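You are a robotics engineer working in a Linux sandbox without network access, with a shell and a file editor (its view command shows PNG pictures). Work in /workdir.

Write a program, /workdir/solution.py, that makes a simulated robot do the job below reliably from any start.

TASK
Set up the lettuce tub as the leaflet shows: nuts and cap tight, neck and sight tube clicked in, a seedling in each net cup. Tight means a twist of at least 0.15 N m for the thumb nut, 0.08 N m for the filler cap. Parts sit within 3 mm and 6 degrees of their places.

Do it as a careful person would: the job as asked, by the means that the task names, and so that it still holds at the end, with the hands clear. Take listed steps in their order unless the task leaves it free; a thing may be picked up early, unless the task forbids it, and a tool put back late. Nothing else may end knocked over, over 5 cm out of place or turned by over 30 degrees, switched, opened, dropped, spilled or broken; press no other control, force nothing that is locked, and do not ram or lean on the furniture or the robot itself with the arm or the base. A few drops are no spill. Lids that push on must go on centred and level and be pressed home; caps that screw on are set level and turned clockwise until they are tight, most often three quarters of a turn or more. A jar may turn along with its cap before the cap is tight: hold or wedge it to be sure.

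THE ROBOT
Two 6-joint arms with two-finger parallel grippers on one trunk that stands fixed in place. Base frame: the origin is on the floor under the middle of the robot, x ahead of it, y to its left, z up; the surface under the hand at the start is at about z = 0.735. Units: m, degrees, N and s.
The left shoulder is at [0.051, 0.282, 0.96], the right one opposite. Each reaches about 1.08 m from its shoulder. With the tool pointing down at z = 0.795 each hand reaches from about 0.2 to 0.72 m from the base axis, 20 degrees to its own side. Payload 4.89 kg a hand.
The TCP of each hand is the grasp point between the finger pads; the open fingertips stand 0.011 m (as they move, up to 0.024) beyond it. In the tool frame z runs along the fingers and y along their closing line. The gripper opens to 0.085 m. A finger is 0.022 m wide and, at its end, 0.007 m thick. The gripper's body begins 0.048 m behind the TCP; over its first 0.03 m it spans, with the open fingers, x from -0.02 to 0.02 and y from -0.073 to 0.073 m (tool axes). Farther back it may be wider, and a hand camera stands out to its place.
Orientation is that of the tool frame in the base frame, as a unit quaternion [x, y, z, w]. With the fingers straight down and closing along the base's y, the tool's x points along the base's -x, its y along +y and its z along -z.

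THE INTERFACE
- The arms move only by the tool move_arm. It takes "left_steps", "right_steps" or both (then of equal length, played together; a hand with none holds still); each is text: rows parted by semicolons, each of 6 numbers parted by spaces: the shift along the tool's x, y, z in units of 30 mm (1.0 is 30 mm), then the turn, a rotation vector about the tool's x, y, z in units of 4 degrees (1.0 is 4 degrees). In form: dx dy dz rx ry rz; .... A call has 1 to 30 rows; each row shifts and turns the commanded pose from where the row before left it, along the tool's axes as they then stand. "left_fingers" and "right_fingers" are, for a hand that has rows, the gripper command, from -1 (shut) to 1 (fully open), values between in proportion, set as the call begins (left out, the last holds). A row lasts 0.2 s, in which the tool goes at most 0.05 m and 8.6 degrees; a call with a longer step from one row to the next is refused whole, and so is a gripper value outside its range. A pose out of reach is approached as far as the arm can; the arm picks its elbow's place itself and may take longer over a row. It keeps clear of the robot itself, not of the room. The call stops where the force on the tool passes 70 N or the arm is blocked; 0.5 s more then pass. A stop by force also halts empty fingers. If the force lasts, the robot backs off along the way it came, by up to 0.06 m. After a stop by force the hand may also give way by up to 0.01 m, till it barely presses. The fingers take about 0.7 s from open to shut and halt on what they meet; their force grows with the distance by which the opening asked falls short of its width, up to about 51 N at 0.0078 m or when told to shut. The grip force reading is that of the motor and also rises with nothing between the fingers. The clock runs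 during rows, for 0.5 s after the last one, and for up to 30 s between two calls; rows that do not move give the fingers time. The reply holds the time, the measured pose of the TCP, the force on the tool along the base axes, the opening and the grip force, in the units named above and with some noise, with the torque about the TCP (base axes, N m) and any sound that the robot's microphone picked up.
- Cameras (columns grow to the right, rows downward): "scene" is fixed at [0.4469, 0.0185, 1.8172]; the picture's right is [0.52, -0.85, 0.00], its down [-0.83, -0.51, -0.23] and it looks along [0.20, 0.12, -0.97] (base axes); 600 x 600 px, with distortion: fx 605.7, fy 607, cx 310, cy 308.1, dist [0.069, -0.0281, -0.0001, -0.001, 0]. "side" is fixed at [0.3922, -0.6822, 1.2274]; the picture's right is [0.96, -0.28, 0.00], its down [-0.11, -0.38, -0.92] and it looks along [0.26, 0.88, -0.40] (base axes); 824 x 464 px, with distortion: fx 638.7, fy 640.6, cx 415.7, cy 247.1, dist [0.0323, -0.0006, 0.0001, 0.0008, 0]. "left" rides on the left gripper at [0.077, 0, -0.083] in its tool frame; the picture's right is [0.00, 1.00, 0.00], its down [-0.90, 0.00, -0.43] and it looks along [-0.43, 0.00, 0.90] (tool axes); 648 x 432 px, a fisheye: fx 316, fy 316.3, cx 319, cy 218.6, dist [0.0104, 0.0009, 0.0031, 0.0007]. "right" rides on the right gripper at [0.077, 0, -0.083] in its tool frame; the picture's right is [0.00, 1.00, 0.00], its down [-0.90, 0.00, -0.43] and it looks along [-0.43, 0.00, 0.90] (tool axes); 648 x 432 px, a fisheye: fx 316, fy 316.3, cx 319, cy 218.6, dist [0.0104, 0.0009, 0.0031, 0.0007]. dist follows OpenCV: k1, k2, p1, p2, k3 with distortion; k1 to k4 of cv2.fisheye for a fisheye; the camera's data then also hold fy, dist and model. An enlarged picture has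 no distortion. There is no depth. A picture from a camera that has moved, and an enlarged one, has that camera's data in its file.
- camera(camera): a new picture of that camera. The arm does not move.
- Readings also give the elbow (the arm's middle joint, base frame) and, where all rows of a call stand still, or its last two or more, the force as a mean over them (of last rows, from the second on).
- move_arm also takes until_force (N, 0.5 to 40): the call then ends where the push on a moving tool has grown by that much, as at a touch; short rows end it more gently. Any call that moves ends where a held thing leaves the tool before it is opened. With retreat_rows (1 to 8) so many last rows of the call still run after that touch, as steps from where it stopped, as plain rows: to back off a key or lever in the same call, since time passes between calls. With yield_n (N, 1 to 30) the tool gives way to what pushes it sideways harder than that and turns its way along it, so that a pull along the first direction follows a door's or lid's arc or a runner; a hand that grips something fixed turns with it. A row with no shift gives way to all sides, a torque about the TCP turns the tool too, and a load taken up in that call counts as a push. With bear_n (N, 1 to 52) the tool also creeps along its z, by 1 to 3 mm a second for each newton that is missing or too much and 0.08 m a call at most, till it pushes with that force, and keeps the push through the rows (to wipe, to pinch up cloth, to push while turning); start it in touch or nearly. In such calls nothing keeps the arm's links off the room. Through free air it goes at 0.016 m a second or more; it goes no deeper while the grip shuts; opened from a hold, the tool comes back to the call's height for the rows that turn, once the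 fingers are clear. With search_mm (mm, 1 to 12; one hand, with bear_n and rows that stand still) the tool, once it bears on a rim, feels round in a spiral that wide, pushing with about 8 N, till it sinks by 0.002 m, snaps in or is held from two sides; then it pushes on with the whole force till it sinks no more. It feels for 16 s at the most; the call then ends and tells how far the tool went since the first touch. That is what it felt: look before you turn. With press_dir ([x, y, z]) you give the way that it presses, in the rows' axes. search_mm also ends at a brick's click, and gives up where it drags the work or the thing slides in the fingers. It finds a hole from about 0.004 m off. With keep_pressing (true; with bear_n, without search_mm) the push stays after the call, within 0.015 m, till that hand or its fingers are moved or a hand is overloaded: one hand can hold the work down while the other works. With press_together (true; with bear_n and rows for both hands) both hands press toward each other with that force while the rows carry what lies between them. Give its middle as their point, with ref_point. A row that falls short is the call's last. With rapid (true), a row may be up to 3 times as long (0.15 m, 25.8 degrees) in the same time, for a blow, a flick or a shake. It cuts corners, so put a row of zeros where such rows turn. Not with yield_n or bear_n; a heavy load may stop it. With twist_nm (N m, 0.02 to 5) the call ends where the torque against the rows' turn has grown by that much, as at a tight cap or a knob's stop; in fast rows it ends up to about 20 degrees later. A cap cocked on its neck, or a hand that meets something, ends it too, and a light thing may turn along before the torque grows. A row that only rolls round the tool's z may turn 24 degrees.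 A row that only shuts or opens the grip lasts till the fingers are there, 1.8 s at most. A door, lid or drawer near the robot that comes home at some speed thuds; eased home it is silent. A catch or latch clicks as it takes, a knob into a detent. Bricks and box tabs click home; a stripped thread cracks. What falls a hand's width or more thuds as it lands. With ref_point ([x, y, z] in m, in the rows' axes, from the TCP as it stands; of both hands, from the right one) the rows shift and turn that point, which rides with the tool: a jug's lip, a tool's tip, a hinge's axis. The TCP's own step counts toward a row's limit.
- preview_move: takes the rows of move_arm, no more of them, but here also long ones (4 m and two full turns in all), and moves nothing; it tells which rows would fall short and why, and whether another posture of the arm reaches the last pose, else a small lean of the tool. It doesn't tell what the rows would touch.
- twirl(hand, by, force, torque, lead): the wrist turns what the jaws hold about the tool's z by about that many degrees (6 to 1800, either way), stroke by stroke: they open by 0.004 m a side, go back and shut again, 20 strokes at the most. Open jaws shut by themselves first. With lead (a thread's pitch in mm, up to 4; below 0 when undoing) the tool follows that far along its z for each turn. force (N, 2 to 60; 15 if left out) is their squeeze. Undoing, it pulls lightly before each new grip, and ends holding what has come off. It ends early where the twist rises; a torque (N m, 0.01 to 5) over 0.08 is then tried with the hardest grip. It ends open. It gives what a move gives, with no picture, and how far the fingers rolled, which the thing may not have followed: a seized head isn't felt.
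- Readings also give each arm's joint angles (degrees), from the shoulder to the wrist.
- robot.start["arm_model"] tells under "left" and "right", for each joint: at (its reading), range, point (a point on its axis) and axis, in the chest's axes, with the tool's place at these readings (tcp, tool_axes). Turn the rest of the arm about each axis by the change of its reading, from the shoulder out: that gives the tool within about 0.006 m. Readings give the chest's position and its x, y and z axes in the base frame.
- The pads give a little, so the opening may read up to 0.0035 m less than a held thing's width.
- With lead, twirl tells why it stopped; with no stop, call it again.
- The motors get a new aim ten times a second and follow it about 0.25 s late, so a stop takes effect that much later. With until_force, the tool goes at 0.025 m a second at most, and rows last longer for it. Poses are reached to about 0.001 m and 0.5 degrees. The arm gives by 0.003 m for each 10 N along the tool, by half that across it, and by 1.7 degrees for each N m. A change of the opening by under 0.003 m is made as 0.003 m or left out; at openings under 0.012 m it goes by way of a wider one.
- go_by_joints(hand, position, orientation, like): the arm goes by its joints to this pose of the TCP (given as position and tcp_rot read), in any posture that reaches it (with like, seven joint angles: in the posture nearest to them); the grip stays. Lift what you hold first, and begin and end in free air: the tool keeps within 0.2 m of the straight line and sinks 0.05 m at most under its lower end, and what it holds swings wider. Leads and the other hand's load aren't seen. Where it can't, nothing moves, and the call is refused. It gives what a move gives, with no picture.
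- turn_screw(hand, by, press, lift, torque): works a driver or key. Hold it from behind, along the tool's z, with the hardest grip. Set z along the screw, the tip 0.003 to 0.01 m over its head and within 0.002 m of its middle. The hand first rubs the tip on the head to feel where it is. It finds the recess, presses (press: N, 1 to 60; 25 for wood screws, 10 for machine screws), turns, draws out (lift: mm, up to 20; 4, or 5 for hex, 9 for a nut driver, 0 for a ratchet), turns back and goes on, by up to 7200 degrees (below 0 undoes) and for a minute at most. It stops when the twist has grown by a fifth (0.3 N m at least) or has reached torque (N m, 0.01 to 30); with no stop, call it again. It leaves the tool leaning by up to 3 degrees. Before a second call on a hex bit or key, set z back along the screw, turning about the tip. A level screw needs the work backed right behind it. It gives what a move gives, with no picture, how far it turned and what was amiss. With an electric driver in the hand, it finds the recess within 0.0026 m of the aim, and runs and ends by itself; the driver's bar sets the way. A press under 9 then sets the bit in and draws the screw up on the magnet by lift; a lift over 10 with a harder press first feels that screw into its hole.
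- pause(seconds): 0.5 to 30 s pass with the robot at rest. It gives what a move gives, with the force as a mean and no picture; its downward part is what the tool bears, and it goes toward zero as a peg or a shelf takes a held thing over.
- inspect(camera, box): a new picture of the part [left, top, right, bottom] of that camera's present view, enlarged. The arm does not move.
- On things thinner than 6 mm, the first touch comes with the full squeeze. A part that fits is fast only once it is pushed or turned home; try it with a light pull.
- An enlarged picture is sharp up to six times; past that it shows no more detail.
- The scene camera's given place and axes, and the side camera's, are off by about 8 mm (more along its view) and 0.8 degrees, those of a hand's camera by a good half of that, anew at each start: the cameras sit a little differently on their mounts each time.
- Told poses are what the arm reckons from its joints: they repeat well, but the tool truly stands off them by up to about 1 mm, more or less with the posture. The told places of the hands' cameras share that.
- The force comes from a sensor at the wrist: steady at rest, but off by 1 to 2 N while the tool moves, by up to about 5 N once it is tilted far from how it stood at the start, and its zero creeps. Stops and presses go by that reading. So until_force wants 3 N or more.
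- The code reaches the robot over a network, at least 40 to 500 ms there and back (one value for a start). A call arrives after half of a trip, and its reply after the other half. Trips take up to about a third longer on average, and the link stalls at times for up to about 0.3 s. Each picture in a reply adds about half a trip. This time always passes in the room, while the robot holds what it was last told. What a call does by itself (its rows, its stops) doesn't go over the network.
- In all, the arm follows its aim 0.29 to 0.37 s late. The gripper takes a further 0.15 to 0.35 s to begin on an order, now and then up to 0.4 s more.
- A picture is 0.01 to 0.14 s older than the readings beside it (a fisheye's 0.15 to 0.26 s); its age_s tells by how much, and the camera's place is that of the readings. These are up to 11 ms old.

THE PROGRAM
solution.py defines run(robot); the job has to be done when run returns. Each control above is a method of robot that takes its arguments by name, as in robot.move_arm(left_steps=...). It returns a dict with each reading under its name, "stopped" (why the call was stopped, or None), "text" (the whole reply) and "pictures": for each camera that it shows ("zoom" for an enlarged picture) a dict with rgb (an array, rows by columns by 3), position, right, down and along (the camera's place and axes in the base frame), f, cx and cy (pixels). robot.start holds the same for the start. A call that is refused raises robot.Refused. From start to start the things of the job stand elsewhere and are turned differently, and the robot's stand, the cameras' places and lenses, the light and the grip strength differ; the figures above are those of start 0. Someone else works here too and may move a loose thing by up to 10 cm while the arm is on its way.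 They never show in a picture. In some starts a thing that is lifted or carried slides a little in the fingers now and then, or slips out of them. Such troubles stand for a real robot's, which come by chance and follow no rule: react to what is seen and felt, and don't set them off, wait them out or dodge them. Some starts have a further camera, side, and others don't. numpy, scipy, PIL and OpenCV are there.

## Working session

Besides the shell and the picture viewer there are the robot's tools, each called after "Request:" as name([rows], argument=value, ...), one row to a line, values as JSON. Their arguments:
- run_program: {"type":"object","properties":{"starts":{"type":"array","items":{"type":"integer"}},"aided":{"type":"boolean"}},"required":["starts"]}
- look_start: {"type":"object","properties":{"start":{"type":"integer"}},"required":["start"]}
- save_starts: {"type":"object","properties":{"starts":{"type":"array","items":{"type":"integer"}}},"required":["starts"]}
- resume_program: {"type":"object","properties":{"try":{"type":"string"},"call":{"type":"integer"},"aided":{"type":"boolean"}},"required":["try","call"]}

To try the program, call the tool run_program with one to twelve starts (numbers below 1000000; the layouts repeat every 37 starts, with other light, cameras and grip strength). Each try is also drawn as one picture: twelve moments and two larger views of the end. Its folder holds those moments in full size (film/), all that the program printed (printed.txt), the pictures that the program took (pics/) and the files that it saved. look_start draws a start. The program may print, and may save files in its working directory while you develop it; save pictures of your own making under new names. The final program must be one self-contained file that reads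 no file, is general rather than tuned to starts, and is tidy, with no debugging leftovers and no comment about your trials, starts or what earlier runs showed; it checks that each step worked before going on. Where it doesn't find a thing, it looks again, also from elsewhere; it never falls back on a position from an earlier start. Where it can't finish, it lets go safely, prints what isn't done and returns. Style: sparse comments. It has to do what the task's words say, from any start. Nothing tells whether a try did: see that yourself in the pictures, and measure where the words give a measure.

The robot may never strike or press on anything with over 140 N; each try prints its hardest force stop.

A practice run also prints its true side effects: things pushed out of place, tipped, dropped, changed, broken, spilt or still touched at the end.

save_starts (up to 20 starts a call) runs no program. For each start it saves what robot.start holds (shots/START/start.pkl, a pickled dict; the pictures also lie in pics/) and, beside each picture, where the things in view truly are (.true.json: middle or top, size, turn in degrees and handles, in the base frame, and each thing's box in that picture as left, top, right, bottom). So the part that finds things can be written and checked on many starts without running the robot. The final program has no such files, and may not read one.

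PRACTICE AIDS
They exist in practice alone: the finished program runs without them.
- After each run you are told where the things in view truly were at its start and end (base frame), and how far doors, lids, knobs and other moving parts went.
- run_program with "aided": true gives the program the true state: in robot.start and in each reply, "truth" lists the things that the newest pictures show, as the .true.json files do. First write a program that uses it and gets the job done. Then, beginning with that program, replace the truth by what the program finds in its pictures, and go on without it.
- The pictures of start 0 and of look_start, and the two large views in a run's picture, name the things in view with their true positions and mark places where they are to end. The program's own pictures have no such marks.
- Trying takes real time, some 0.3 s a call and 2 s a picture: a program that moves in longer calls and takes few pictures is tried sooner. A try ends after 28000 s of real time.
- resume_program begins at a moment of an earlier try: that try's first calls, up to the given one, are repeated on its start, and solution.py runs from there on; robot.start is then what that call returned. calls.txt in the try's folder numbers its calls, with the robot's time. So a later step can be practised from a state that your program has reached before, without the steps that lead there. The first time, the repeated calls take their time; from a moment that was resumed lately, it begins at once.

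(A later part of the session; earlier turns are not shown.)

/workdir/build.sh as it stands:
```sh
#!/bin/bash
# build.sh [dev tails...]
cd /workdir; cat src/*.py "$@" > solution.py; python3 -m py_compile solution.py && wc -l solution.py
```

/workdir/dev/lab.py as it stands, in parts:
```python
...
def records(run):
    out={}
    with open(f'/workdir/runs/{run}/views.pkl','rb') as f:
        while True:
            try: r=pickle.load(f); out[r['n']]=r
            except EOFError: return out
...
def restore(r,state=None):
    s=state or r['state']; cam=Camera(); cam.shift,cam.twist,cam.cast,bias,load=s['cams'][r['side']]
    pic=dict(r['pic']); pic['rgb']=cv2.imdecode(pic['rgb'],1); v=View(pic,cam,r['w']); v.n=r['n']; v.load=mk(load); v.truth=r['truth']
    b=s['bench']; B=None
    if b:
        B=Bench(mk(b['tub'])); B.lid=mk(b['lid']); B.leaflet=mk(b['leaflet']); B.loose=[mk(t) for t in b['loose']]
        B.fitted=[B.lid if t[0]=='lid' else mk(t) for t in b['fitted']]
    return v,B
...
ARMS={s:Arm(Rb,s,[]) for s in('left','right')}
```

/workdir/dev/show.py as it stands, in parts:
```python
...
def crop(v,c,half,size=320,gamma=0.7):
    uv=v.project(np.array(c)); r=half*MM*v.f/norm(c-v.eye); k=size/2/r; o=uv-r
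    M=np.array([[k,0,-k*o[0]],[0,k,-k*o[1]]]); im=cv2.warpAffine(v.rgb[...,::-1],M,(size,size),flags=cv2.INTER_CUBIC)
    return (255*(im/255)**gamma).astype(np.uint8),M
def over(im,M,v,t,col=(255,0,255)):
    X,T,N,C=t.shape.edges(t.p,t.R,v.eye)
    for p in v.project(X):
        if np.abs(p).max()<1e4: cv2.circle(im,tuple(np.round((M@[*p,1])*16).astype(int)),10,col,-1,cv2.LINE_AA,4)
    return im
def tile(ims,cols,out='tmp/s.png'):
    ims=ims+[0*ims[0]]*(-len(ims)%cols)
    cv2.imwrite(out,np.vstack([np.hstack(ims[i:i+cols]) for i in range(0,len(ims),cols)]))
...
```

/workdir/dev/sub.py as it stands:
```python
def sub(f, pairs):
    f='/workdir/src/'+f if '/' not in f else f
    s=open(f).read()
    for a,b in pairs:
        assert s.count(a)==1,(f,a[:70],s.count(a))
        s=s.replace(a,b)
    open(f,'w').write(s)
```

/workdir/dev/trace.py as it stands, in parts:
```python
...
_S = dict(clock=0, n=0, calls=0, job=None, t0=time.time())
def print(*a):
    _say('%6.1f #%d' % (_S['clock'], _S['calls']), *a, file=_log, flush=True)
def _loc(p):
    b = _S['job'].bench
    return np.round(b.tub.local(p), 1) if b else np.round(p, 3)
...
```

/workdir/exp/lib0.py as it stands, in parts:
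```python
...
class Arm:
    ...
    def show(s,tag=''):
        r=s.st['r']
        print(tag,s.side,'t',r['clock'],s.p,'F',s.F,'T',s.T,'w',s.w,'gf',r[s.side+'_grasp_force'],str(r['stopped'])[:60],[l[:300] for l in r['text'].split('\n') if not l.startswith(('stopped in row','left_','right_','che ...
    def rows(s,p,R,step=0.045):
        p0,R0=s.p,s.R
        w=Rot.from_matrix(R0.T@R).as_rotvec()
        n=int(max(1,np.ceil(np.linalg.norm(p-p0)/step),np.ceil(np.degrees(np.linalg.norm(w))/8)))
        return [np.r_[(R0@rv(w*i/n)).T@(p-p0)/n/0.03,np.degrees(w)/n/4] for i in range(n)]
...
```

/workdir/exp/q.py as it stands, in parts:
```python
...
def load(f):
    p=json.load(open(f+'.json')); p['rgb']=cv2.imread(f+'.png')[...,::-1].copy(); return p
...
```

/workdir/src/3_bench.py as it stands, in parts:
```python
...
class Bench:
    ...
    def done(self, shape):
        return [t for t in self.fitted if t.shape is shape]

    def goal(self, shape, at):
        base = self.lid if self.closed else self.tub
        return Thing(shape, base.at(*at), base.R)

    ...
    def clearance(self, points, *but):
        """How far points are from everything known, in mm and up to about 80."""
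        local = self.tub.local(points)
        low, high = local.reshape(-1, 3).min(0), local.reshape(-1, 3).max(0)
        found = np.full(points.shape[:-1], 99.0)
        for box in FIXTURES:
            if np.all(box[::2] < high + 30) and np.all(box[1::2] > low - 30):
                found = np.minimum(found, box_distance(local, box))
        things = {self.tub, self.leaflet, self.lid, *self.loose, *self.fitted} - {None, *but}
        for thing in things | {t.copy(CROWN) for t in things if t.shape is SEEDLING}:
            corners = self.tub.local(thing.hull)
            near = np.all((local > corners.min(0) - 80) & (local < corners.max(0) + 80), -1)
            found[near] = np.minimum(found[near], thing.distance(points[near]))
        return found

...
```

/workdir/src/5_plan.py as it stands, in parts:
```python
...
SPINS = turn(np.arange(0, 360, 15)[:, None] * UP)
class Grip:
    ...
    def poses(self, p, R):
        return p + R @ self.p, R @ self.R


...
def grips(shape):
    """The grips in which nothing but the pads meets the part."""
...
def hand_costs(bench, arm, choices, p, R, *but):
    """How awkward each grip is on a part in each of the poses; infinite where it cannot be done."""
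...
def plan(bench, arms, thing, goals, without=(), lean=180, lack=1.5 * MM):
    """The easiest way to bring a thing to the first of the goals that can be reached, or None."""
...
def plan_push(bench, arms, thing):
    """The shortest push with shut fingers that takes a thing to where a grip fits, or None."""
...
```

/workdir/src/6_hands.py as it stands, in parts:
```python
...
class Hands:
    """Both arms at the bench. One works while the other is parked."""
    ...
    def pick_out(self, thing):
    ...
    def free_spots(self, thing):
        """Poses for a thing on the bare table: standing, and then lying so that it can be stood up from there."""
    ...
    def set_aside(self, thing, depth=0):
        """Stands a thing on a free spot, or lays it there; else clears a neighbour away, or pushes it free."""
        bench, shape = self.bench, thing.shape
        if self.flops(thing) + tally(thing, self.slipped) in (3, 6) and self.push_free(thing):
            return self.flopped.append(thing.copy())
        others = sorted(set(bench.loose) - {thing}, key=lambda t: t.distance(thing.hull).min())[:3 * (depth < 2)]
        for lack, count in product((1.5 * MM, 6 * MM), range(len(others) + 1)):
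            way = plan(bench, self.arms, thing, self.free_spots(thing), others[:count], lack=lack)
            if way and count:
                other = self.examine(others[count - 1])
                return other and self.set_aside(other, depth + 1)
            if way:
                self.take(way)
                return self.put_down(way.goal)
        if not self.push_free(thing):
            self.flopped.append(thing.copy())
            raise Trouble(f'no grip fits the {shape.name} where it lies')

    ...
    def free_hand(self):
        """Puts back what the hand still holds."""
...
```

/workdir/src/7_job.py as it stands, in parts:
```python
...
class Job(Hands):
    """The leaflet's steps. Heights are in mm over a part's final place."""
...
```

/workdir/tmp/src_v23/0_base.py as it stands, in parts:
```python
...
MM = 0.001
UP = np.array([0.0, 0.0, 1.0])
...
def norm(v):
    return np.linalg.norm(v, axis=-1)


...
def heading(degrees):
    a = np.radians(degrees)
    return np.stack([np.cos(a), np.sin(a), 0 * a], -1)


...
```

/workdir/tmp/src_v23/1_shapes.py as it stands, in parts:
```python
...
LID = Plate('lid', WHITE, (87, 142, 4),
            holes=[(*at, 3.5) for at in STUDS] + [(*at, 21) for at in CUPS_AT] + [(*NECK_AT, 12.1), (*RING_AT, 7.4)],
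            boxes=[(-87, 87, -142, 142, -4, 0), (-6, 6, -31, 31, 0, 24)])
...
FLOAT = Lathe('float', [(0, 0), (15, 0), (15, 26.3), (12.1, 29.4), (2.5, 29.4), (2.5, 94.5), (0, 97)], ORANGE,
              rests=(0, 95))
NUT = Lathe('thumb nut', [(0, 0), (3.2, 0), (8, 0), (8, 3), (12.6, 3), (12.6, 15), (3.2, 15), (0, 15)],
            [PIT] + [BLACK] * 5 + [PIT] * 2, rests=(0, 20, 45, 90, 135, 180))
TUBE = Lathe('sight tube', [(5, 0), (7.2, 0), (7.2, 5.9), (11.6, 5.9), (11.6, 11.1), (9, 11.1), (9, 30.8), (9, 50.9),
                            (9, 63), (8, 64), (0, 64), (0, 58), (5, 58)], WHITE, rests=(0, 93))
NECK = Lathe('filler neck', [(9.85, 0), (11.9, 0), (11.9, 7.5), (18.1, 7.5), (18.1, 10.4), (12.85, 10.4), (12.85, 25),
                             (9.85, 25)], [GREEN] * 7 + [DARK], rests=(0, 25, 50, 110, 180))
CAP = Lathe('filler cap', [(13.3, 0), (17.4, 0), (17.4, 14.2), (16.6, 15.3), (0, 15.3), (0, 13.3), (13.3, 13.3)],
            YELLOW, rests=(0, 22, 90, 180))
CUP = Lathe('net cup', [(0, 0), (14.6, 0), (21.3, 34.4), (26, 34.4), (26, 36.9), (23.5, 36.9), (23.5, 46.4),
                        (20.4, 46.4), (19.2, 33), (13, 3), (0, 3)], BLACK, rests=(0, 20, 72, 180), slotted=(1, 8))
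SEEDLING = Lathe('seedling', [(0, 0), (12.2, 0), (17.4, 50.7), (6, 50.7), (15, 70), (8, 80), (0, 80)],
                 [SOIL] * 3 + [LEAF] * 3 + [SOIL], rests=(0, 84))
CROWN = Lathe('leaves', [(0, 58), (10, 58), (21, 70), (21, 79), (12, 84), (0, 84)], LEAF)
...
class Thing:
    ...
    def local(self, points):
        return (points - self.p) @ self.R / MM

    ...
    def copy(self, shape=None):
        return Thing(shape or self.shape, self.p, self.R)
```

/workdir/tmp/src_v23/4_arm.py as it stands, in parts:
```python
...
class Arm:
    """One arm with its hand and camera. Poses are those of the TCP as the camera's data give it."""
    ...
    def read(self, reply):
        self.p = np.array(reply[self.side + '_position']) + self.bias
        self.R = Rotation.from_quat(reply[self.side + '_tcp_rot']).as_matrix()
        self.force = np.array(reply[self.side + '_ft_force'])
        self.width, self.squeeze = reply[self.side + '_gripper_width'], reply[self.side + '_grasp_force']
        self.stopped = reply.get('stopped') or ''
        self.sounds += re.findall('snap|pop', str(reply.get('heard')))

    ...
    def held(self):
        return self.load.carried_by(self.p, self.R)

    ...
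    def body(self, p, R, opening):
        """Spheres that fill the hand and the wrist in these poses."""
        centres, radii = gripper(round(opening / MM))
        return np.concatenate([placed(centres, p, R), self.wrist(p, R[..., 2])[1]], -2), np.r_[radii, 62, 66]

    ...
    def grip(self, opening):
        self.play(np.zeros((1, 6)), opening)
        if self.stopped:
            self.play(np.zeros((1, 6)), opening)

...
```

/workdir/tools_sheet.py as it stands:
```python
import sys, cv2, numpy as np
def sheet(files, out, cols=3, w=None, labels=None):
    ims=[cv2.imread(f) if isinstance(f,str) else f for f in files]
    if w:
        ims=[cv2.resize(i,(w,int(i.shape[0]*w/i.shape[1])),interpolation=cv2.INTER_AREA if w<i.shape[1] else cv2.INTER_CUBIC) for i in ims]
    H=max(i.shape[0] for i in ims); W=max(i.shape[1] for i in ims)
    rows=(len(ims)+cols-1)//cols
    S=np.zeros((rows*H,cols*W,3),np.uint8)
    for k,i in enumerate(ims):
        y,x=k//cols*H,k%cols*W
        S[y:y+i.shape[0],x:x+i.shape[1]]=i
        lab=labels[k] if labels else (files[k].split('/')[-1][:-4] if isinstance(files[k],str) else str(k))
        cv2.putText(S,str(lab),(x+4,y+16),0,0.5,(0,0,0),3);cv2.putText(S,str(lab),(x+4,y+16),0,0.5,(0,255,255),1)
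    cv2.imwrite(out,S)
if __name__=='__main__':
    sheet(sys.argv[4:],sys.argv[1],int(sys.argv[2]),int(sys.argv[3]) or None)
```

```bash
cd /workdir && cat dev/t_push2.py; cat dev/lab.py; cat dev/t_why.py; cat dev/show.py; cat dev/b.sh
```

```text
exec(open('dev/lab.py').read())
want=[tuple(a.split(':')) for a in sys.argv[1:]]
for run,r1,r,tr in pickle.load(open('tmp/lie.pkl','rb')):
    if (run[9:],str(r['n'])) not in want: continue
    V=[restore(r1,r['state'])[0]]; v,bench=restore(r); V.append(v); B=bench
    H=Hands.__new__(Hands); H.bench,H.views,H.left,H.right=B,V,ARMS['left'],ARMS['right']; H.arm=H.left; arms=H.arms
    thing=H.pick_out(min(B.loose,key=lambda x:norm(x.middle-r['centre']))); shape=thing.shape
    print(run,r['n'],B.tub.local(thing.middle).round(),'leaflet',B.tub.local(B.leaflet.p).round(),[B.tub.local(x.middle).round().tolist() for x in B.loose if x is not thing])
    choices=[g for g in grips(shape) if not g.lack]; tips = [Grip((0, 0, 0, 0), 0, lean, roll, 1) for lean, roll in product((0, 15, -15), range(0, 360, 90))]
    core = thing.p + np.linspace(0.1, 0.9, 5)[:, None] * shape.height * thing.axis
    for k,R in enumerate(bench.tub.R @ SPINS[::2]):
        out=[]
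        for length in (0.03, 0.06, 0.1, 0.16, 0.23,0.3):
            shifts = np.linspace(0, length, int(length / 0.015) + 1)[:, None] * R[:, 0]
            gaps = bench.clearance(core + shifts[:, None], thing); fall = bench.ground(thing.middle) - bench.ground(thing.middle + shifts[-1])
            if np.any(gaps < np.minimum(gaps[0], shape.radius / MM) - 4) or abs(fall) > 0.012: out.append('blocked %.0f'%np.min(gaps-np.minimum(gaps[0], shape.radius / MM))); break
            goal = Thing(shape, thing.p + shifts[-1] - max(fall, 0) * UP, thing.R)
            c=min(hand_costs(bench, arm, choices, goal.p, goal.R @ SPINS, thing).min() for arm in arms)
            behind = thing.middle - (np.max((thing.middle - thing.hull) @ R[:, 0]) + 0.017) * R[:, 0]
            path=np.r_[shifts, [shifts[-1] + 0.01 * R[:, 0]]]; best=0
            for arm, axes, aside, rise in product(arms, (R, R @ turn(90 * UP)), (0, -6, 6), (-5, 3)):
                p = behind + (aside * R[:, 1] + rise * UP) * MM
                ok=np.isfinite(hand_costs(bench, arm, tips, p + path, np.tile(axes, (len(path), 1, 1)), thing)); best=max(best,np.cumprod(ok,1).sum(1).max())
            out.append('%.1f:%d/%d'%(c,best,len(path)))
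            if best<len(path): break
        if len(out)>1 or 'blo' not in out[0]: print('   ',k*30,*out)
import sys, glob, pickle, json, time
sys.path.insert(0,'.')
exec(''.join(open(f).read() for f in sorted(glob.glob('/workdir/src/*.py'))))
from tools_sheet import sheet
np.set_printoptions(precision=2,suppress=True,linewidth=170)
def truth(st):
    T=[]
    for c in ('scene','left','right'):
        for t in json.load(open(f'shots/{st}/pics/000_{c}.true.json'))['things']:
            if not any(t['centre']==u['centre'] for u in T): T.append(t)
    return T
def draw(view,things,size=480,crop=None,spots=False):
    im=np.clip(view.rgb[...,::-1],0,255).astype(np.uint8).copy()
    im[view.blind]=im[view.blind]*0.7+np.array([60,0,0])
    k=size/im.shape[0]; o=np.zeros(2)
    if crop is not None:
        uv=view.project(crop.shape.edges(crop.p,crop.R,view.eye)[0]); lo,hi=uv.min(0),uv.max(0); r=(hi-lo).max()*0.7; k=size/2/r; o=(lo+hi)/2-r
    M=np.array([[k,0,-k*o[0]],[0,k,-k*o[1]]]); im=cv2.warpAffine(im,M,(size,size),flags=cv2.INTER_CUBIC if k>1 else cv2.INTER_LINEAR)
    for t in things:
        X,T,N,C=t.shape.edges(t.p,t.R,view.eye)
        for p,n in zip(view.project(X),norm(N)):
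            if np.abs(p).max()<1e4: cv2.circle(im,tuple(np.round((M@[*p,1])*16).astype(int)),12,(255,0,255) if n>0 else (255,255,0),-1,cv2.LINE_AA,4)
        if crop is None:
            p=M@[*view.project(t.middle),1]
            if np.abs(p).max()<1e4: cv2.putText(im,'%s %.2f'%(t.shape.name.split()[-1][:4],t.score),tuple(p.astype(int)),0,0.4,(0,0,255),1,cv2.LINE_AA)
    return im
def draw_match(view,t,reach,size=640,crop=None,gain=1):
    im=draw(view,[],size,crop); k=size/view.rgb.shape[0]; o=np.zeros(2)
    if crop is not None:
        uv=view.project(crop.shape.edges(crop.p,crop.R,view.eye)[0]); lo,hi=uv.min(0),uv.max(0); r=(hi-lo).max()*0.7; k=size/2/r; o=(lo+hi)/2-r
    X,n,w,_=match(t,view,reach); g=dot(n,X-view.eye)
    a=(view.project(X)-o)*k; b=(view.project(X-gain*g[:,None]*n)-o)*k
    for p,q,ww in zip(a,b,w):
        P,Q=[tuple(np.round(z*16).astype(int)) for z in(p,q)]; col=(0,255,255) if ww>.5 else (0,128,255) if ww>.2 else (0,0,255)
        cv2.circle(im,P,12,(255,0,255),-1,cv2.LINE_AA,4)
        if ww>0: cv2.line(im,P,Q,col,1,cv2.LINE_AA,4)
    return im
PAL=np.array([(60,60,60),(0,0,0),(30,70,130),(60,230,120),(0,130,0),(0,255,255),(0,128,255),(255,255,255),(255,60,0)])
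def evmap(v):
    e=v.evidence[:9]/255*~v.blind; e[DARK]*=0.6; k=e.argmax(0); m=e.max(0)[...,None]
    return (PAL[k]*m+np.array([200,150,200])*(1-m)).astype(np.uint8)
def load11(st):
    cal=pickle.load(open('tmp/cal.pkl','rb')); casts=pickle.load(open('tmp/casts.pkl','rb')); cams={}
    for side in ('left','right'):
        cam=cams[side]=Camera(); cam.shift,cam.twist,c,R=cal[st,side]; cam.cast=casts[st,side]
    L=pickle.load(open(f'runs/011_start{st}/log.pkl','rb'))
    return (lambda i: View(L[i]['pic'],cams[L[i]['side']],L[i]['w'])), Thing(TUB,*cal[st,'left'][2:])
SHAPES={s.name:s for s in (TUB,LID,LEAFLET,FLOAT,NUT,TUBE,NECK,CAP,CUP,SEEDLING)}
def records(run):
    out={}
    with open(f'/workdir/runs/{run}/views.pkl','rb') as f:
        while True:
            try: r=pickle.load(f); out[r['n']]=r
            except EOFError: return out
def mk(t):
    if not t: return None
    x=Thing(SHAPES[t[0]],t[1],t[2]); x.score,x.grain=t[3:5]; return x
def restore(r,state=None):
    s=state or r['state']; cam=Camera(); cam.shift,cam.twist,cam.cast,bias,load=s['cams'][r['side']]
    pic=dict(r['pic']); pic['rgb']=cv2.imdecode(pic['rgb'],1); v=View(pic,cam,r['w']); v.n=r['n']; v.load=mk(load); v.truth=r['truth']
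    b=s['bench']; B=None
    if b:
        B=Bench(mk(b['tub'])); B.lid=mk(b['lid']); B.leaflet=mk(b['leaflet']); B.loose=[mk(t) for t in b['loose']]
        B.fitted=[B.lid if t[0]=='lid' else mk(t) for t in b['fitted']]
    return v,B
class Rb: start={s+k:v for s in('left','right') for k,v in {'_position':[0,0,0],'_tcp_rot':[0,1,0,0],'_ft_force':[0,0,0],'_gripper_width':0.085,'_grasp_force':0}.items()}
ARMS={s:Arm(Rb,s,[]) for s in('left','right')}
# why no grip: run n -> best grips by room, ignoring loose things
exec(open('dev/show.py').read().split("if __name__")[0])
ims=[]
for run,n in zip(sys.argv[1::2],map(int,sys.argv[2::2])):
    R=records(run); r=R[n]; V=[restore(R[n-1],r['state'])[0]]; v,B=restore(r); V.append(v)
    H=Hands.__new__(Hands); H.bench,H.views=B,V
    shape=min(B.loose,key=lambda x:norm(x.middle-r['centre'])).shape; t=H.pick_out(min(B.loose,key=lambda x:norm(x.middle-r['centre']))); print(run,B.tub.local(B.leaflet.p),[(x.shape.name[-4:],B.tub.local(x.middle).round().tolist()) for x in B.loose if norm(x.middle-t.middle)<0.13])
    for w in V:
        im,M=crop(w,t.middle,110,400,1.0); over(im,M,w,t); over(im,M,w,B.leaflet,(0,0,255)); ims.append(im)
    B.loose=[t]; spins=turn(np.arange(0,360,15)[:,None]*UP); rows=[]
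    for arm in ARMS.values():
        for g in grips(shape):
            p,Rg=g.poses(t.p,t.R@spins); sp=np.minimum(*[arm.spare(p+k*UP,Rg[...,2]) for k in (0,0.07)]); ok=(sp>0.012)&(angle(Rg[...,2],-UP)<65)&(np.abs(arm.roll(p,Rg))<168)
            for j in np.flatnonzero(ok):
                c,rad=arm.body(p[j],Rg[j],g.opening); gaps=B.clearance(c,t)-rad; k=gaps.argmin()
                rows.append((gaps[k],arm.side,g.lean,round(g.width/MM),round(g.lack/MM,1),j*15,round(angle(Rg[j][:,2],-UP)),round(sp[j],3),B.tub.local(c[k]).round().tolist(),rad[k]))
    for x in sorted(rows,key=lambda x:-x[0])[:6]: print('   ',*x)
tile(ims,4)
# show.py RUN n[:crop_mm] ... : crops round the view's centre, no overlay
exec(open('dev/lab.py').read())
def crop(v,c,half,size=320,gamma=0.7):
    uv=v.project(np.array(c)); r=half*MM*v.f/norm(c-v.eye); k=size/2/r; o=uv-r
    M=np.array([[k,0,-k*o[0]],[0,k,-k*o[1]]]); im=cv2.warpAffine(v.rgb[...,::-1],M,(size,size),flags=cv2.INTER_CUBIC)
    return (255*(im/255)**gamma).astype(np.uint8),M
def over(im,M,v,t,col=(255,0,255)):
    X,T,N,C=t.shape.edges(t.p,t.R,v.eye)
    for p in v.project(X):
        if np.abs(p).max()<1e4: cv2.circle(im,tuple(np.round((M@[*p,1])*16).astype(int)),10,col,-1,cv2.LINE_AA,4)
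    return im
def tile(ims,cols,out='tmp/s.png'):
    ims=ims+[0*ims[0]]*(-len(ims)%cols)
    cv2.imwrite(out,np.vstack([np.hstack(ims[i:i+cols]) for i in range(0,len(ims),cols)]))
def label(im,s): cv2.putText(im,s,(3,13),0,0.42,(0,0,255),1,cv2.LINE_AA); return im
if __name__=='__main__' and len(sys.argv)>1 and sys.argv[0].endswith('show.py'):
    ims=[]; half=30
    for a in sys.argv[1:]:
        if '_start' in a: run=a; R=records(a); continue
        if a.startswith('h'): half=float(a[1:]); continue
        r=R[int(a)]; v,B=restore(r); c=r['centre']
        if v.load: c=v.load.carried_by(v.tool_p,v.tool_R).middle
        im,M=crop(v,c,half,256); ims.append(label(im,run[9:]+':'+a))
    tile(ims,5)
#!/bin/bash
W=${4:-170} dev/brief.sh $1 $2 $3 | grep -v -e "fingers: -0.[0-9]*}" -e 'drift' | sed -e 's/ F \[[^]]*\]//' -e 's/ s0.00//' -e 's/^[0-9.]* #/#/' -e 's/ [0-9.]*s$//' -e 's/{until_force: \([0-9]\)}/uf\1/' -e 's/stopped in row [0-9]* ([a-z]* hand): //' | grep -v 'uf[0-9] [^T]*g[0-9.]* $'
```

View /workdir/tmp/s.png

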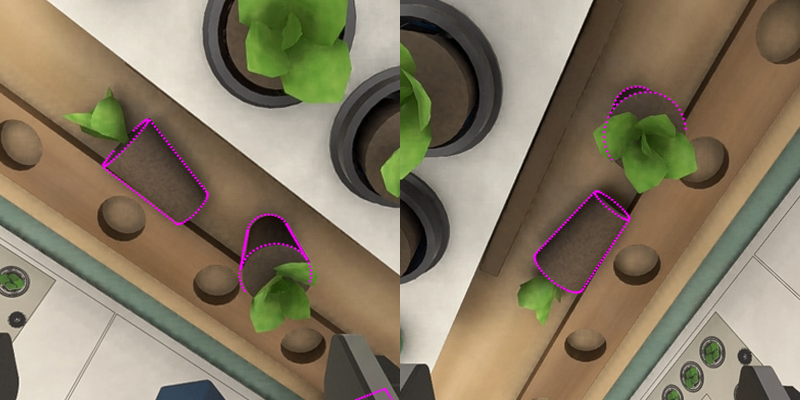

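```bash
cd /workdir && ./build.sh && python3 dev/t_why.py 023_start49 177; cat dev/t_push.py
```

```text
1705 solution.py
023_start49 [300.36  65.45  53.52] [('ling', [-33.0, 57.0, 31.0])]
    2.1052416837763843 left 90 30 0.0 0 20 0.091 [-6.0, 34.0, 28.0] 0.0
    -0.25 left 10 34 0.0 15 61 0.19 [-39.0, 81.0, 30.0] 0.0
    -0.25 left 10 34 0.0 30 62 0.182 [-39.0, 82.0, 28.0] 0.0
    -0.25 left 10 34 0.0 15 61 0.19 [-39.0, 83.0, 28.0] 0.0
    -0.25 left 10 34 0.0 30 62 0.182 [-37.0, 79.0, 29.0] 0.0
    -0.25 left 10 34 0.0 45 63 0.175 [-38.0, 77.0, 24.0] 0.0
exec(open('dev/lab.py').read())
seen=set()
for run,r1,r,tr in pickle.load(open('tmp/lie.pkl','rb')):
    k=(run,tuple((np.array(tr['centre'])/0.012).round()))
    if k in seen: continue
    V=[restore(r1,r['state'])[0]]; v,B=restore(r); V.append(v); c=np.array(tr['centre'])
    H=Hands.__new__(Hands); H.bench,H.views,H.left,H.right=B,V,ARMS['left'],ARMS['right']; H.arm=H.left
    t=H.pick_out(min(B.loose,key=lambda x:norm(x.middle-r['centre'])))
    if not t or norm(t.middle-c)>0.008: continue
    seen.add(k); t0=time.time(); w=plan(B,H.arms,t,H.free_spots(t)); t1=time.time()
    q=not w and plan_push(B,H.arms,t)
    print(run[9:],r['n'],B.tub.local(t.middle).round(),B.tub.R.T@t.axis,w and ('GRIP',w.grip.lean,w.grip.width,round(w.cost,1),round(w.goal.tilt)),q and (q[0].side,B.tub.local(q[1]+q[2][:,2]*tip_depth(0)).round(),q[2][:,2],(q[3]@B.tub.R/MM).round()),'%.1f %.1f s'%(t1-t0,time.time()-t1),flush=True)
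```

```bash
cd /workdir && cat > dev/t_one.py <<'EOF'
exec(open('dev/show.py').read().split("if __name__")[0])
run,n=sys.argv[1],int(sys.argv[2])
R=records(run); r=R[n]; V=[restore(R[n-1],r['state'])[0]]; v,B=restore(r); V.append(v)
H=Hands.__new__(Hands); H.bench,H.views,H.left,H.right=B,V,ARMS['left'],ARMS['right']; H.arm=H.left
t=H.pick_out(min(B.loose,key=lambda x:norm(x.middle-r['centre'])))
print(B.tub.local(t.middle),B.tub.R.T@t.axis)
ch=grips(t.shape)
for arm in H.arms:
    c=hand_costs(B,arm,ch,t.p,t.R@SPINS,t); print(arm.side,[(ch[i].lean,ch[i].width,j,c[i,j].round(1)) for i,j in np.argwhere(np.isfinite(c))])
for g in ch:
    if g.lean==90 and g.width<0.031:
        for rise in (0,6,25,55):
            p,Rg=g.poses(t.p,t.R); c,rad=H.left.body(p+rise*MM*UP,Rg,g.opening); gaps=B.clearance(c,t)-rad; k=gaps.argmin(); print(g.opening,rise,gaps[k].round(1),rad[k],B.tub.local(c[k]).round())
print(plan(B,H.arms,t,H.free_spots(t)), plan_push(B,H.arms,t))
im,M=crop(v,t.middle,110,400,1.0); over(im,M,v,t); im2,M=crop(V[0],t.middle,110,400,1.0); over(im2,M,V[0],t); tile([im,im2],2)
EOF
python3 dev/t_one.py 023_start49 177
```

```text
[-32.66  56.94  30.72] [-0.93 -0.15  0.34]
left []
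right []
0.043 0 -1.3 0.0 [-5. 31. 28.]
0.043 6 0.8 0.0 [ 5. 32. 31.]
0.043 25 -0.2 0.0 [-28.  87.  50.]
0.043 55 17.9 0.0 [-28.  87.  80.]
0.036 0 2.1 0.0 [-6. 34. 28.]
0.036 6 3.3 0.0 [-28.  83.  30.]
0.036 25 -0.2 0.0 [-28.  83.  49.]
0.036 55 17.9 0.0 [-28.  83.  79.]
None None
```

View /workdir/tmp/s.png

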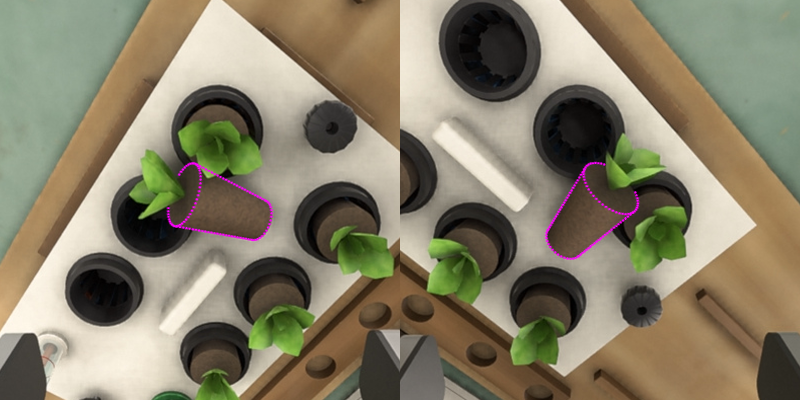

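```bash
cd /workdir && cp -r src tmp/src_v24 && cat dev/sub.py && python3 - <<'EOF'
exec(open('dev/sub.py').read())
sub('3_bench.py',[("""        \"\"\"How far points are from everything known, in mm and up to about 80.\"\"\"""","""        \"\"\"How far points are from everything known, in mm and up to about 80. CROWN leaves out the leaf tips.\"\"\""""),
("{t.copy(CROWN) for t in things if t.shape is SEEDLING}:","{t.copy(CROWN) for t in things if t.shape is SEEDLING and CROWN not in but}:")])
sub('6_hands.py',[("""        for lack, count in product((1.5 * MM, 6 * MM), range(len(others) + 1)):
            way = plan(bench, self.arms, thing, self.free_spots(thing), others[:count], lack=lack)""",
"""        for (lack, brushed), count in product(((1.5 * MM, []), (6 * MM, [CROWN])), range(len(others) + 1)):
            way = plan(bench, self.arms, thing, self.free_spots(thing), others[:count] + brushed, lack=lack)""")])
EOF
sed -i 's/print(plan(B,H.arms,t,H.free_spots(t)),/print(plan(B,H.arms,t,H.free_spots(t),[CROWN]),/' dev/t_one.py; python3 dev/t_one.py 023_start49 177 | tail -1
```

```text
def sub(f, pairs):
    f='/workdir/src/'+f if '/' not in f else f
    s=open(f).read()
    for a,b in pairs:
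        assert s.count(a)==1,(f,a[:70],s.count(a))
        s=s.replace(a,b)
    open(f,'w').write(s)
<__main__.Plan object at 0x7f076b003750> None
```

```bash
cd /workdir && cat > dev/x_drop2.py <<'EOF'

# ======== experiment: lets parts fall on their way, and aims the cap off centre once ========
_D = dict(rng=None, todo=None, off=False)
_play = Arm.play
def _p(arm, rows, opening=None, **o):
    j = _S['job']
    if _D['rng'] is None:
        _D['rng'] = g = np.random.default_rng(int(abs(arm.robot.start['left_position'][0]) * 1e4 + abs(arm.robot.start['right_position'][1]) * 1e7))
        _D['todo'] = {FLOAT: [0] * (g.random() < .6), LID: [], NUT: [], TUBE: [], NECK: [], CAP: [], CUP: [g.integers(6)], SEEDLING: [g.integers(3), 3 + g.integers(3)]}
    s = arm.load and arm.load.shape
    if s and o.get('rapid') and len(rows) > 8 and j.way.goal.p[2] > j.bench.tub.p[2] - 0.068 and len(j.bench.done(s)) in _D['todo'][s]:
        _D['todo'][s].remove(len(j.bench.done(s))); k = int(_D['rng'].integers(3, len(rows) - 1))
        _play(arm, rows[:k], None, **o); _play(arm, np.zeros((3, 6)), arm.width + 0.012)
        print('DROPPED', s.name, k, len(rows), _loc(arm.held.middle)); arm.grip(j.way.grip.ask); arm.stopped = 'dropped: the held thing left the tool'
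        return
    _play(arm, rows, opening, **o)
Arm.play = _p
_lower = Job.lower
def _l(self, p, R, rim, rest):
    if self.arm.load.shape is CAP and not _D['off']:
        _D['off'] = True; d = 2.5 * MM * heading(_D['rng'].uniform(0, 360)); p = p + d; print('OFFSET', d / MM)
    return _lower(self, p, R, rim, rest)
Job.lower = _l
_fit = Job.fit
def _f(self, shape, at, *a):
    try: _fit(self, shape, at, *a)
    except Trouble as t:
        print('FAILED', shape.name, t)
        if shape is LID: raise
        with suppress(Trouble): self.free_hand()
        if shape is CUP: self.bench.fitted.append(self.bench.goal(shape, at))
Job.fit = _f
EOF
./build.sh dev/trace.py dev/x_drop2.py
```

```text
1825 solution.py
```

Request:
run_program(starts=[37,39,41,43,45,47], aided=true)

```text
start 37: the program ran to its end; ended at 1606 s after 612 calls; force stops 0; side effects: none; picture: runs/024_start37/film.png
truly, at the start (base frame, m): level float middle [0.58, 0.02, 0.792], turned -90.0 degrees; holed tub lid middle [0.705, 0.51, 0.77], turned 0.0 degrees; net cup middle [0.66, 0.015, 0.767], turned -90.0 degrees; lettuce seedling middle [0.83, 0.404, 0.786], turned -90.0 degrees; net cup middle [0.661, -0.118, 0.767], turned 124.0 degrees; lettuce seedling middle [0.831, 0.334, 0.786], turned -23.0 degrees; net cup middle [0.555, -0.108, 0.767], turned -1.0 degrees; lettuce seedling middle [0.831, 0.266, 0.786], turned 44.0 degrees; net cup middle [0.731, 0.027, 0.767], turned 25.0 degrees; lettuce seedling middle [0.791, 0.19, 0.786], turned 175.0 degrees; net cup middle [0.745, -0.07, 0.767], turned -90.0 degrees; lettuce seedling middle [0.829, 0.125, 0.786], turned 178.0 degrees; net cup middle [0.745, -0.155, 0.767], turned -90.0 degrees;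 lettuce seedling middle [0.813, 0.017, 0.786], turned 58.0 degrees; thumb nut middle [0.58, -0.04, 0.751], turned -90.0 degrees; thumb nut middle [0.531, -0.007, 0.744], turned 165.0 degrees
truly, at the end (base frame, m): level float middle [0.606, 0.132, 0.796], turned -87.0 degrees; holed tub lid middle [0.661, 0.232, 0.83], turned -90.0 degrees; net cup middle [0.708, 0.258, 0.809], turned 45.0 degrees; lettuce seedling middle [0.617, 0.196, 0.831], turned 43.0 degrees; net cup middle [0.615, 0.258, 0.809], turned 127.0 degrees; lettuce seedling middle [0.616, 0.32, 0.831], turned -5.0 degrees; net cup middle [0.615, 0.196, 0.809], turned 132.0 degrees; lettuce seedling middle [0.708, 0.258, 0.831], turned -77.0 degrees; net cup middle [0.708, 0.319, 0.809], turned 72.0 degrees; lettuce seedling middle [0.706, 0.318, 0.831], turned 177.0 degrees; net cup middle [0.707, 0.195, 0.809], turned -121.0 degrees; lettuce seedling middle [0.708, 0.195, 0.831], turned 105.0 degrees; net cup middle [0.615, 0.32, 0.809], turned -81.0 degrees; lettuce seedling middle [0.614, 0.259, 0.831], turned 102.0 degrees; thumb nut middle [0.662, 0.36, 0.827], turned -20.0 degrees; thumb nut middle [0.659, 0.104, 0.827], turned -150.0 degrees

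start 39: the program ran to its end; ended at 1595 s after 653 calls; force stops 0; side effects: none; picture: runs/024_start39/film.png
truly, at the start (base frame, m): level float middle [0.448, -0.235, 0.783], turned 2.0 degrees; holed tub lid middle [0.705, 0.41, 0.77], turned 0.0 degrees; net cup middle [0.639, -0.085, 0.767], turned 99.0 degrees; lettuce seedling middle [0.83, 0.304, 0.786], turned -90.0 degrees; net cup middle [0.495, -0.089, 0.758], turned -99.0 degrees; lettuce seedling middle [0.831, 0.235, 0.786], turned -23.0 degrees; net cup middle [0.668, -0.214, 0.767], turned -15.0 degrees; lettuce seedling middle [0.831, 0.166, 0.786], turned 44.0 degrees; net cup middle [0.745, -0.085, 0.767], turned -90.0 degrees; lettuce seedling middle [0.83, 0.096, 0.786], turned 111.0 degrees; net cup middle [0.911, -0.152, 0.756], turned -104.0 degrees; lettuce seedling middle [0.829, 0.025, 0.786], turned 178.0 degrees; net cup middle [0.745, -0.255, 0.767], turned -90.0 degrees; lettuce seedling middle [0.829, -0.046, 0.786], turned -115.0 degrees; thumb nut middle [0.433, -0.096, 0.742], turned -9.0 degrees; thumb nut middle [0.593, -0.228, 0.751], turned 134.0 degrees
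truly, at the end (base frame, m): level float middle [0.609, 0.03, 0.796], turned -9.0 degrees; holed tub lid middle [0.66, 0.13, 0.83], turned -90.0 degrees; net cup middle [0.706, 0.156, 0.809], turned -96.0 degrees; lettuce seedling middle [0.614, 0.092, 0.831], turned -75.0 degrees; net cup middle [0.706, 0.093, 0.809], turned -115.0 degrees; lettuce seedling middle [0.614, 0.155, 0.831], turned -93.0 degrees; net cup middle [0.614, 0.218, 0.809], turned 29.0 degrees; lettuce seedling middle [0.614, 0.217, 0.831], turned -17.0 degrees; net cup middle [0.706, 0.218, 0.809], turned -58.0 degrees; lettuce seedling middle [0.706, 0.158, 0.831], turned 103.0 degrees; net cup middle [0.614, 0.094, 0.809], turned -95.0 degrees; lettuce seedling middle [0.705, 0.095, 0.831], turned 105.0 degrees; net cup middle [0.614, 0.156, 0.809], turned -119.0 degrees; lettuce seedling middle [0.706, 0.218, 0.831], turned -17.0 degrees; thumb nut middle [0.661, 0.259, 0.827], turned -32.0 degrees; thumb nut middle [0.661, 0.003, 0.827], turned 85.0 degrees

start 41: the program ran to its end; ended at 2087 s after 922 calls; force stops 0; side effects: none; picture: runs/024_start41/film.png
truly, at the start (base frame, m): level float middle [0.425, -0.058, 0.783], turned 111.0 degrees; holed tub lid middle [0.655, 0.56, 0.77], turned 0.0 degrees; net cup middle [0.538, 0.003, 0.767], turned 5.0 degrees; lettuce seedling middle [0.78, 0.454, 0.786], turned -90.0 degrees; net cup middle [0.623, -0.044, 0.767], turned -82.0 degrees; lettuce seedling middle [0.781, 0.384, 0.786], turned -23.0 degrees; net cup middle [0.441, 0.009, 0.758], turned 12.0 degrees; lettuce seedling middle [0.781, 0.316, 0.786], turned 44.0 degrees; net cup middle [0.695, 0.065, 0.767], turned -90.0 degrees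; lettuce seedling middle [0.78, 0.246, 0.786], turned 111.0 degrees; net cup middle [0.695, -0.02, 0.767], turned -90.0 degrees; lettuce seedling middle [0.779, 0.175, 0.786], turned 178.0 degrees; net cup middle [0.695, -0.105, 0.767], turned -90.0 degrees; lettuce seedling middle [0.78, 0.104, 0.786], turned -115.0 degrees; thumb nut middle [0.354, 0.008, 0.742], turned 56.0 degrees; thumb nut middle [0.481, -0.145, 0.744], turned 19.0 degrees
truly, at the end (base frame, m): level float middle [0.571, 0.276, 0.762], turned -18.0 degrees; holed tub lid middle [0.611, 0.281, 0.83], turned -91.0 degrees; net cup middle [0.657, 0.244, 0.809], turned -42.0 degrees; lettuce seedling middle [0.566, 0.246, 0.831], turned 43.0 degrees; net cup middle [0.564, 0.308, 0.809], turned -98.0 degrees; lettuce seedling middle [0.564, 0.31, 0.831], turned 55.0 degrees; net cup middle [0.658, 0.307, 0.809], turned 85.0 degrees; lettuce seedling middle [0.567, 0.37, 0.831], turned -2.0 degrees; net cup middle [0.658, 0.368, 0.809], turned -61.0 degrees; lettuce seedling middle [0.656, 0.368, 0.831], turned 175.0 degrees; net cup middle [0.566, 0.37, 0.809], turned -67.0 degrees; lettuce seedling middle [0.657, 0.306, 0.831], turned -152.0 degrees; net cup middle [0.565, 0.246, 0.809], turned 9.0 degrees; lettuce seedling middle [0.656, 0.242, 0.831], turned -79.0 degrees; thumb nut middle [0.612, 0.408, 0.827], turned 89.0 degrees; thumb nut middle [0.609, 0.152, 0.827], turned 33.0 degrees

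start 43: the program ran to its end; ended at 3139 s after 1350 calls; force stops 0; side effects: none; picture: runs/024_start43/film.png
truly, at the start (base frame, m): level float middle [0.574, -0.177, 0.749], turned -90.0 degrees; holed tub lid middle [0.805, 0.46, 0.77], turned 0.0 degrees; net cup middle [0.735, -0.041, 0.767], turned 86.0 degrees; lettuce seedling middle [0.93, 0.354, 0.786], turned -90.0 degrees; net cup middle [0.76, -0.12, 0.767], turned -90.0 degrees; lettuce seedling middle [0.931, 0.284, 0.786], turned -23.0 degrees; net cup middle [0.76, -0.205, 0.767], turned -90.0 degrees; lettuce seedling middle [0.931, 0.216, 0.786], turned 44.0 degrees; net cup middle [0.845, -0.035, 0.767], turned -90.0 degrees; lettuce seedling middle [0.93, 0.146, 0.786], turned 111.0 degrees; net cup middle [0.845, -0.12, 0.767], turned -90.0 degrees; lettuce seedling middle [0.929, 0.075, 0.786], turned 178.0 degrees; net cup middle [0.845, -0.205, 0.767], turned -90.0 degrees; lettuce seedling middle [0.929, 0.004, 0.786], turned -115.0 degrees; thumb nut middle [0.504, -0.163, 0.742], turned -32.0 degrees; thumb nut middle [0.684, -0.236, 0.751], turned -68.0 degrees
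truly, at the end (base frame, m): level float middle [0.709, 0.079, 0.796], turned -105.0 degrees; holed tub lid middle [0.76, 0.181, 0.83], turned -90.0 degrees; net cup middle [0.806, 0.27, 0.809], turned 131.0 degrees; lettuce seedling middle [0.714, 0.206, 0.831], turned -76.0 degrees; net cup middle [0.806, 0.207, 0.809], turned -21.0 degrees; lettuce seedling middle [0.715, 0.268, 0.831], turned -2.0 degrees; net cup middle [0.715, 0.145, 0.809], turned -40.0 degrees; lettuce seedling middle [0.807, 0.205, 0.831], turned -77.0 degrees; net cup middle [0.806, 0.145, 0.809], turned -90.0 degrees; lettuce seedling middle [0.805, 0.271, 0.831], turned 163.0 degrees; net cup middle [0.714, 0.269, 0.809], turned -59.0 degrees; lettuce seedling middle [0.714, 0.144, 0.831], turned -135.0 degrees; net cup middle [0.714, 0.207, 0.809], turned -45.0 degrees; lettuce seedling middle [0.807, 0.145, 0.831], turned -4.0 degrees; thumb nut middle [0.759, 0.308, 0.827], turned 6.0 degrees; thumb nut middle [0.762, 0.052, 0.827], turned -157.0 degrees

start 45: the program ran to its end; ended at 5040 s after 2192 calls; force stops 0; side effects: lt plant2 broken; picture: runs/024_start45/film.png
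truly, at the start (base frame, m): level float middle [0.492, -0.066, 0.783], turned -13.0 degrees; holed tub lid middle [0.705, 0.46, 0.77], turned 0.0 degrees; net cup middle [0.593, -0.132, 0.767], turned 100.0 degrees; lettuce seedling middle [0.83, 0.354, 0.786], turned -90.0 degrees; net cup middle [0.66, -0.12, 0.767], turned -90.0 degrees; lettuce seedling middle [0.794, 0.281, 0.786], turned -31.0 degrees; net cup middle [0.582, -0.211, 0.767], turned -92.0 degrees; lettuce seedling middle [0.831, 0.216, 0.786], turned 44.0 degrees; net cup middle [0.745, -0.035, 0.767], turned -90.0 degrees; lettuce seedling middle [0.83, 0.146, 0.786], turned 111.0 degrees; net cup middle [0.745, -0.12, 0.767], turned -90.0 degrees; lettuce seedling middle [0.829, 0.075, 0.786], turned 178.0 degrees; net cup middle [0.745, -0.205, 0.767], turned -90.0 degrees; lettuce seedling middle [0.812, -0.039, 0.786], turned 131.0 degrees; thumb nut middle [0.606, -0.074, 0.751], turned -164.0 degrees; thumb nut middle [0.666, -0.182, 0.751], turned -50.0 degrees
truly, at the end (base frame, m): level float middle [0.607, 0.08, 0.796], turned 16.0 degrees; holed tub lid middle [0.661, 0.18, 0.83], turned -90.0 degrees; net cup middle [0.707, 0.144, 0.809], turned 85.0 degrees; lettuce seedling middle [0.709, 0.267, 0.831], turned -16.0 degrees; net cup middle [0.616, 0.268, 0.809], turned -48.0 degrees; lettuce seedling middle [0.707, 0.206, 0.831], turned -64.0 degrees; net cup middle [0.614, 0.205, 0.809], turned -77.0 degrees; lettuce seedling middle [0.473, 0.117, 0.751], turned 54.0 degrees; net cup middle [0.708, 0.268, 0.809], turned -61.0 degrees; lettuce seedling middle [0.614, 0.269, 0.831], turned 159.0 degrees; net cup middle [0.708, 0.206, 0.809], turned -64.0 degrees; lettuce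 seedling middle [0.708, 0.146, 0.831], turned 89.0 degrees; net cup middle [0.615, 0.145, 0.809], turned -36.0 degrees; lettuce seedling middle [0.651, 0.246, 0.839], turned 138.0 degrees; thumb nut middle [0.661, 0.308, 0.827], turned -102.0 degrees; thumb nut middle [0.659, 0.052, 0.827], turned -21.0 degrees

start 47: the program ran to its end; ended at 2107 s after 962 calls; force stops 0; side effects: none; picture: runs/024_start47/film.png
truly, at the start (base frame, m): level float middle [0.522, 0.001, 0.783], turned -91.0 degrees; holed tub lid middle [0.755, 0.51, 0.77], turned 0.0 degrees; net cup middle [0.535, -0.143, 0.758], turned -106.0 degrees; lettuce seedling middle [0.88, 0.404, 0.786], turned -90.0 degrees; net cup middle [0.709, -0.018, 0.767], turned -90.0 degrees; lettuce seedling middle [0.881, 0.334, 0.786], turned -23.0 degrees; net cup middle [0.73, -0.146, 0.767], turned 108.0 degrees; lettuce seedling middle [0.834, 0.276, 0.786], turned 2.0 degrees; net cup middle [0.785, 0.029, 0.767], turned -134.0 degrees; lettuce seedling middle [0.88, 0.196, 0.786], turned 111.0 degrees; net cup middle [0.795, -0.07, 0.767], turned -90.0 degrees; lettuce seedling middle [0.879, 0.125, 0.786], turned 178.0 degrees; net cup middle [0.806, -0.167, 0.767], turned -106.0 degrees; lettuce seedling middle [0.88, 0.054, 0.786], turned -115.0 degrees; thumb nut middle [0.578, -0.028, 0.746], turned 153.0 degrees; thumb nut middle [0.65, -0.17, 0.751], turned -125.0 degrees
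truly, at the end (base frame, m): level float middle [0.659, 0.128, 0.796], turned -115.0 degrees; holed tub lid middle [0.711, 0.228, 0.83], turned -90.0 degrees; net cup middle [0.666, 0.317, 0.809], turned -75.0 degrees; lettuce seedling middle [0.756, 0.19, 0.831], turned -76.0 degrees; net cup middle [0.755, 0.253, 0.809], turned 18.0 degrees; lettuce seedling middle [0.759, 0.316, 0.831], turned -4.0 degrees; net cup middle [0.666, 0.254, 0.809], turned 92.0 degrees; lettuce seedling middle [0.757, 0.253, 0.831], turned -69.0 degrees; net cup middle [0.757, 0.316, 0.809], turned -90.0 degrees; lettuce seedling middle [0.665, 0.256, 0.831], turned 105.0 degrees; net cup middle [0.757, 0.192, 0.809], turned -83.0 degrees; lettuce seedling middle [0.665, 0.317, 0.831], turned 163.0 degrees; net cup middle [0.666, 0.193, 0.809], turned -43.0 degrees; lettuce seedling middle [0.665, 0.195, 0.831], turned 44.0 degrees; thumb nut middle [0.711, 0.101, 0.827], turned 140.0 degrees; thumb nut middle [0.711, 0.357, 0.827], turned -39.0 degrees
```

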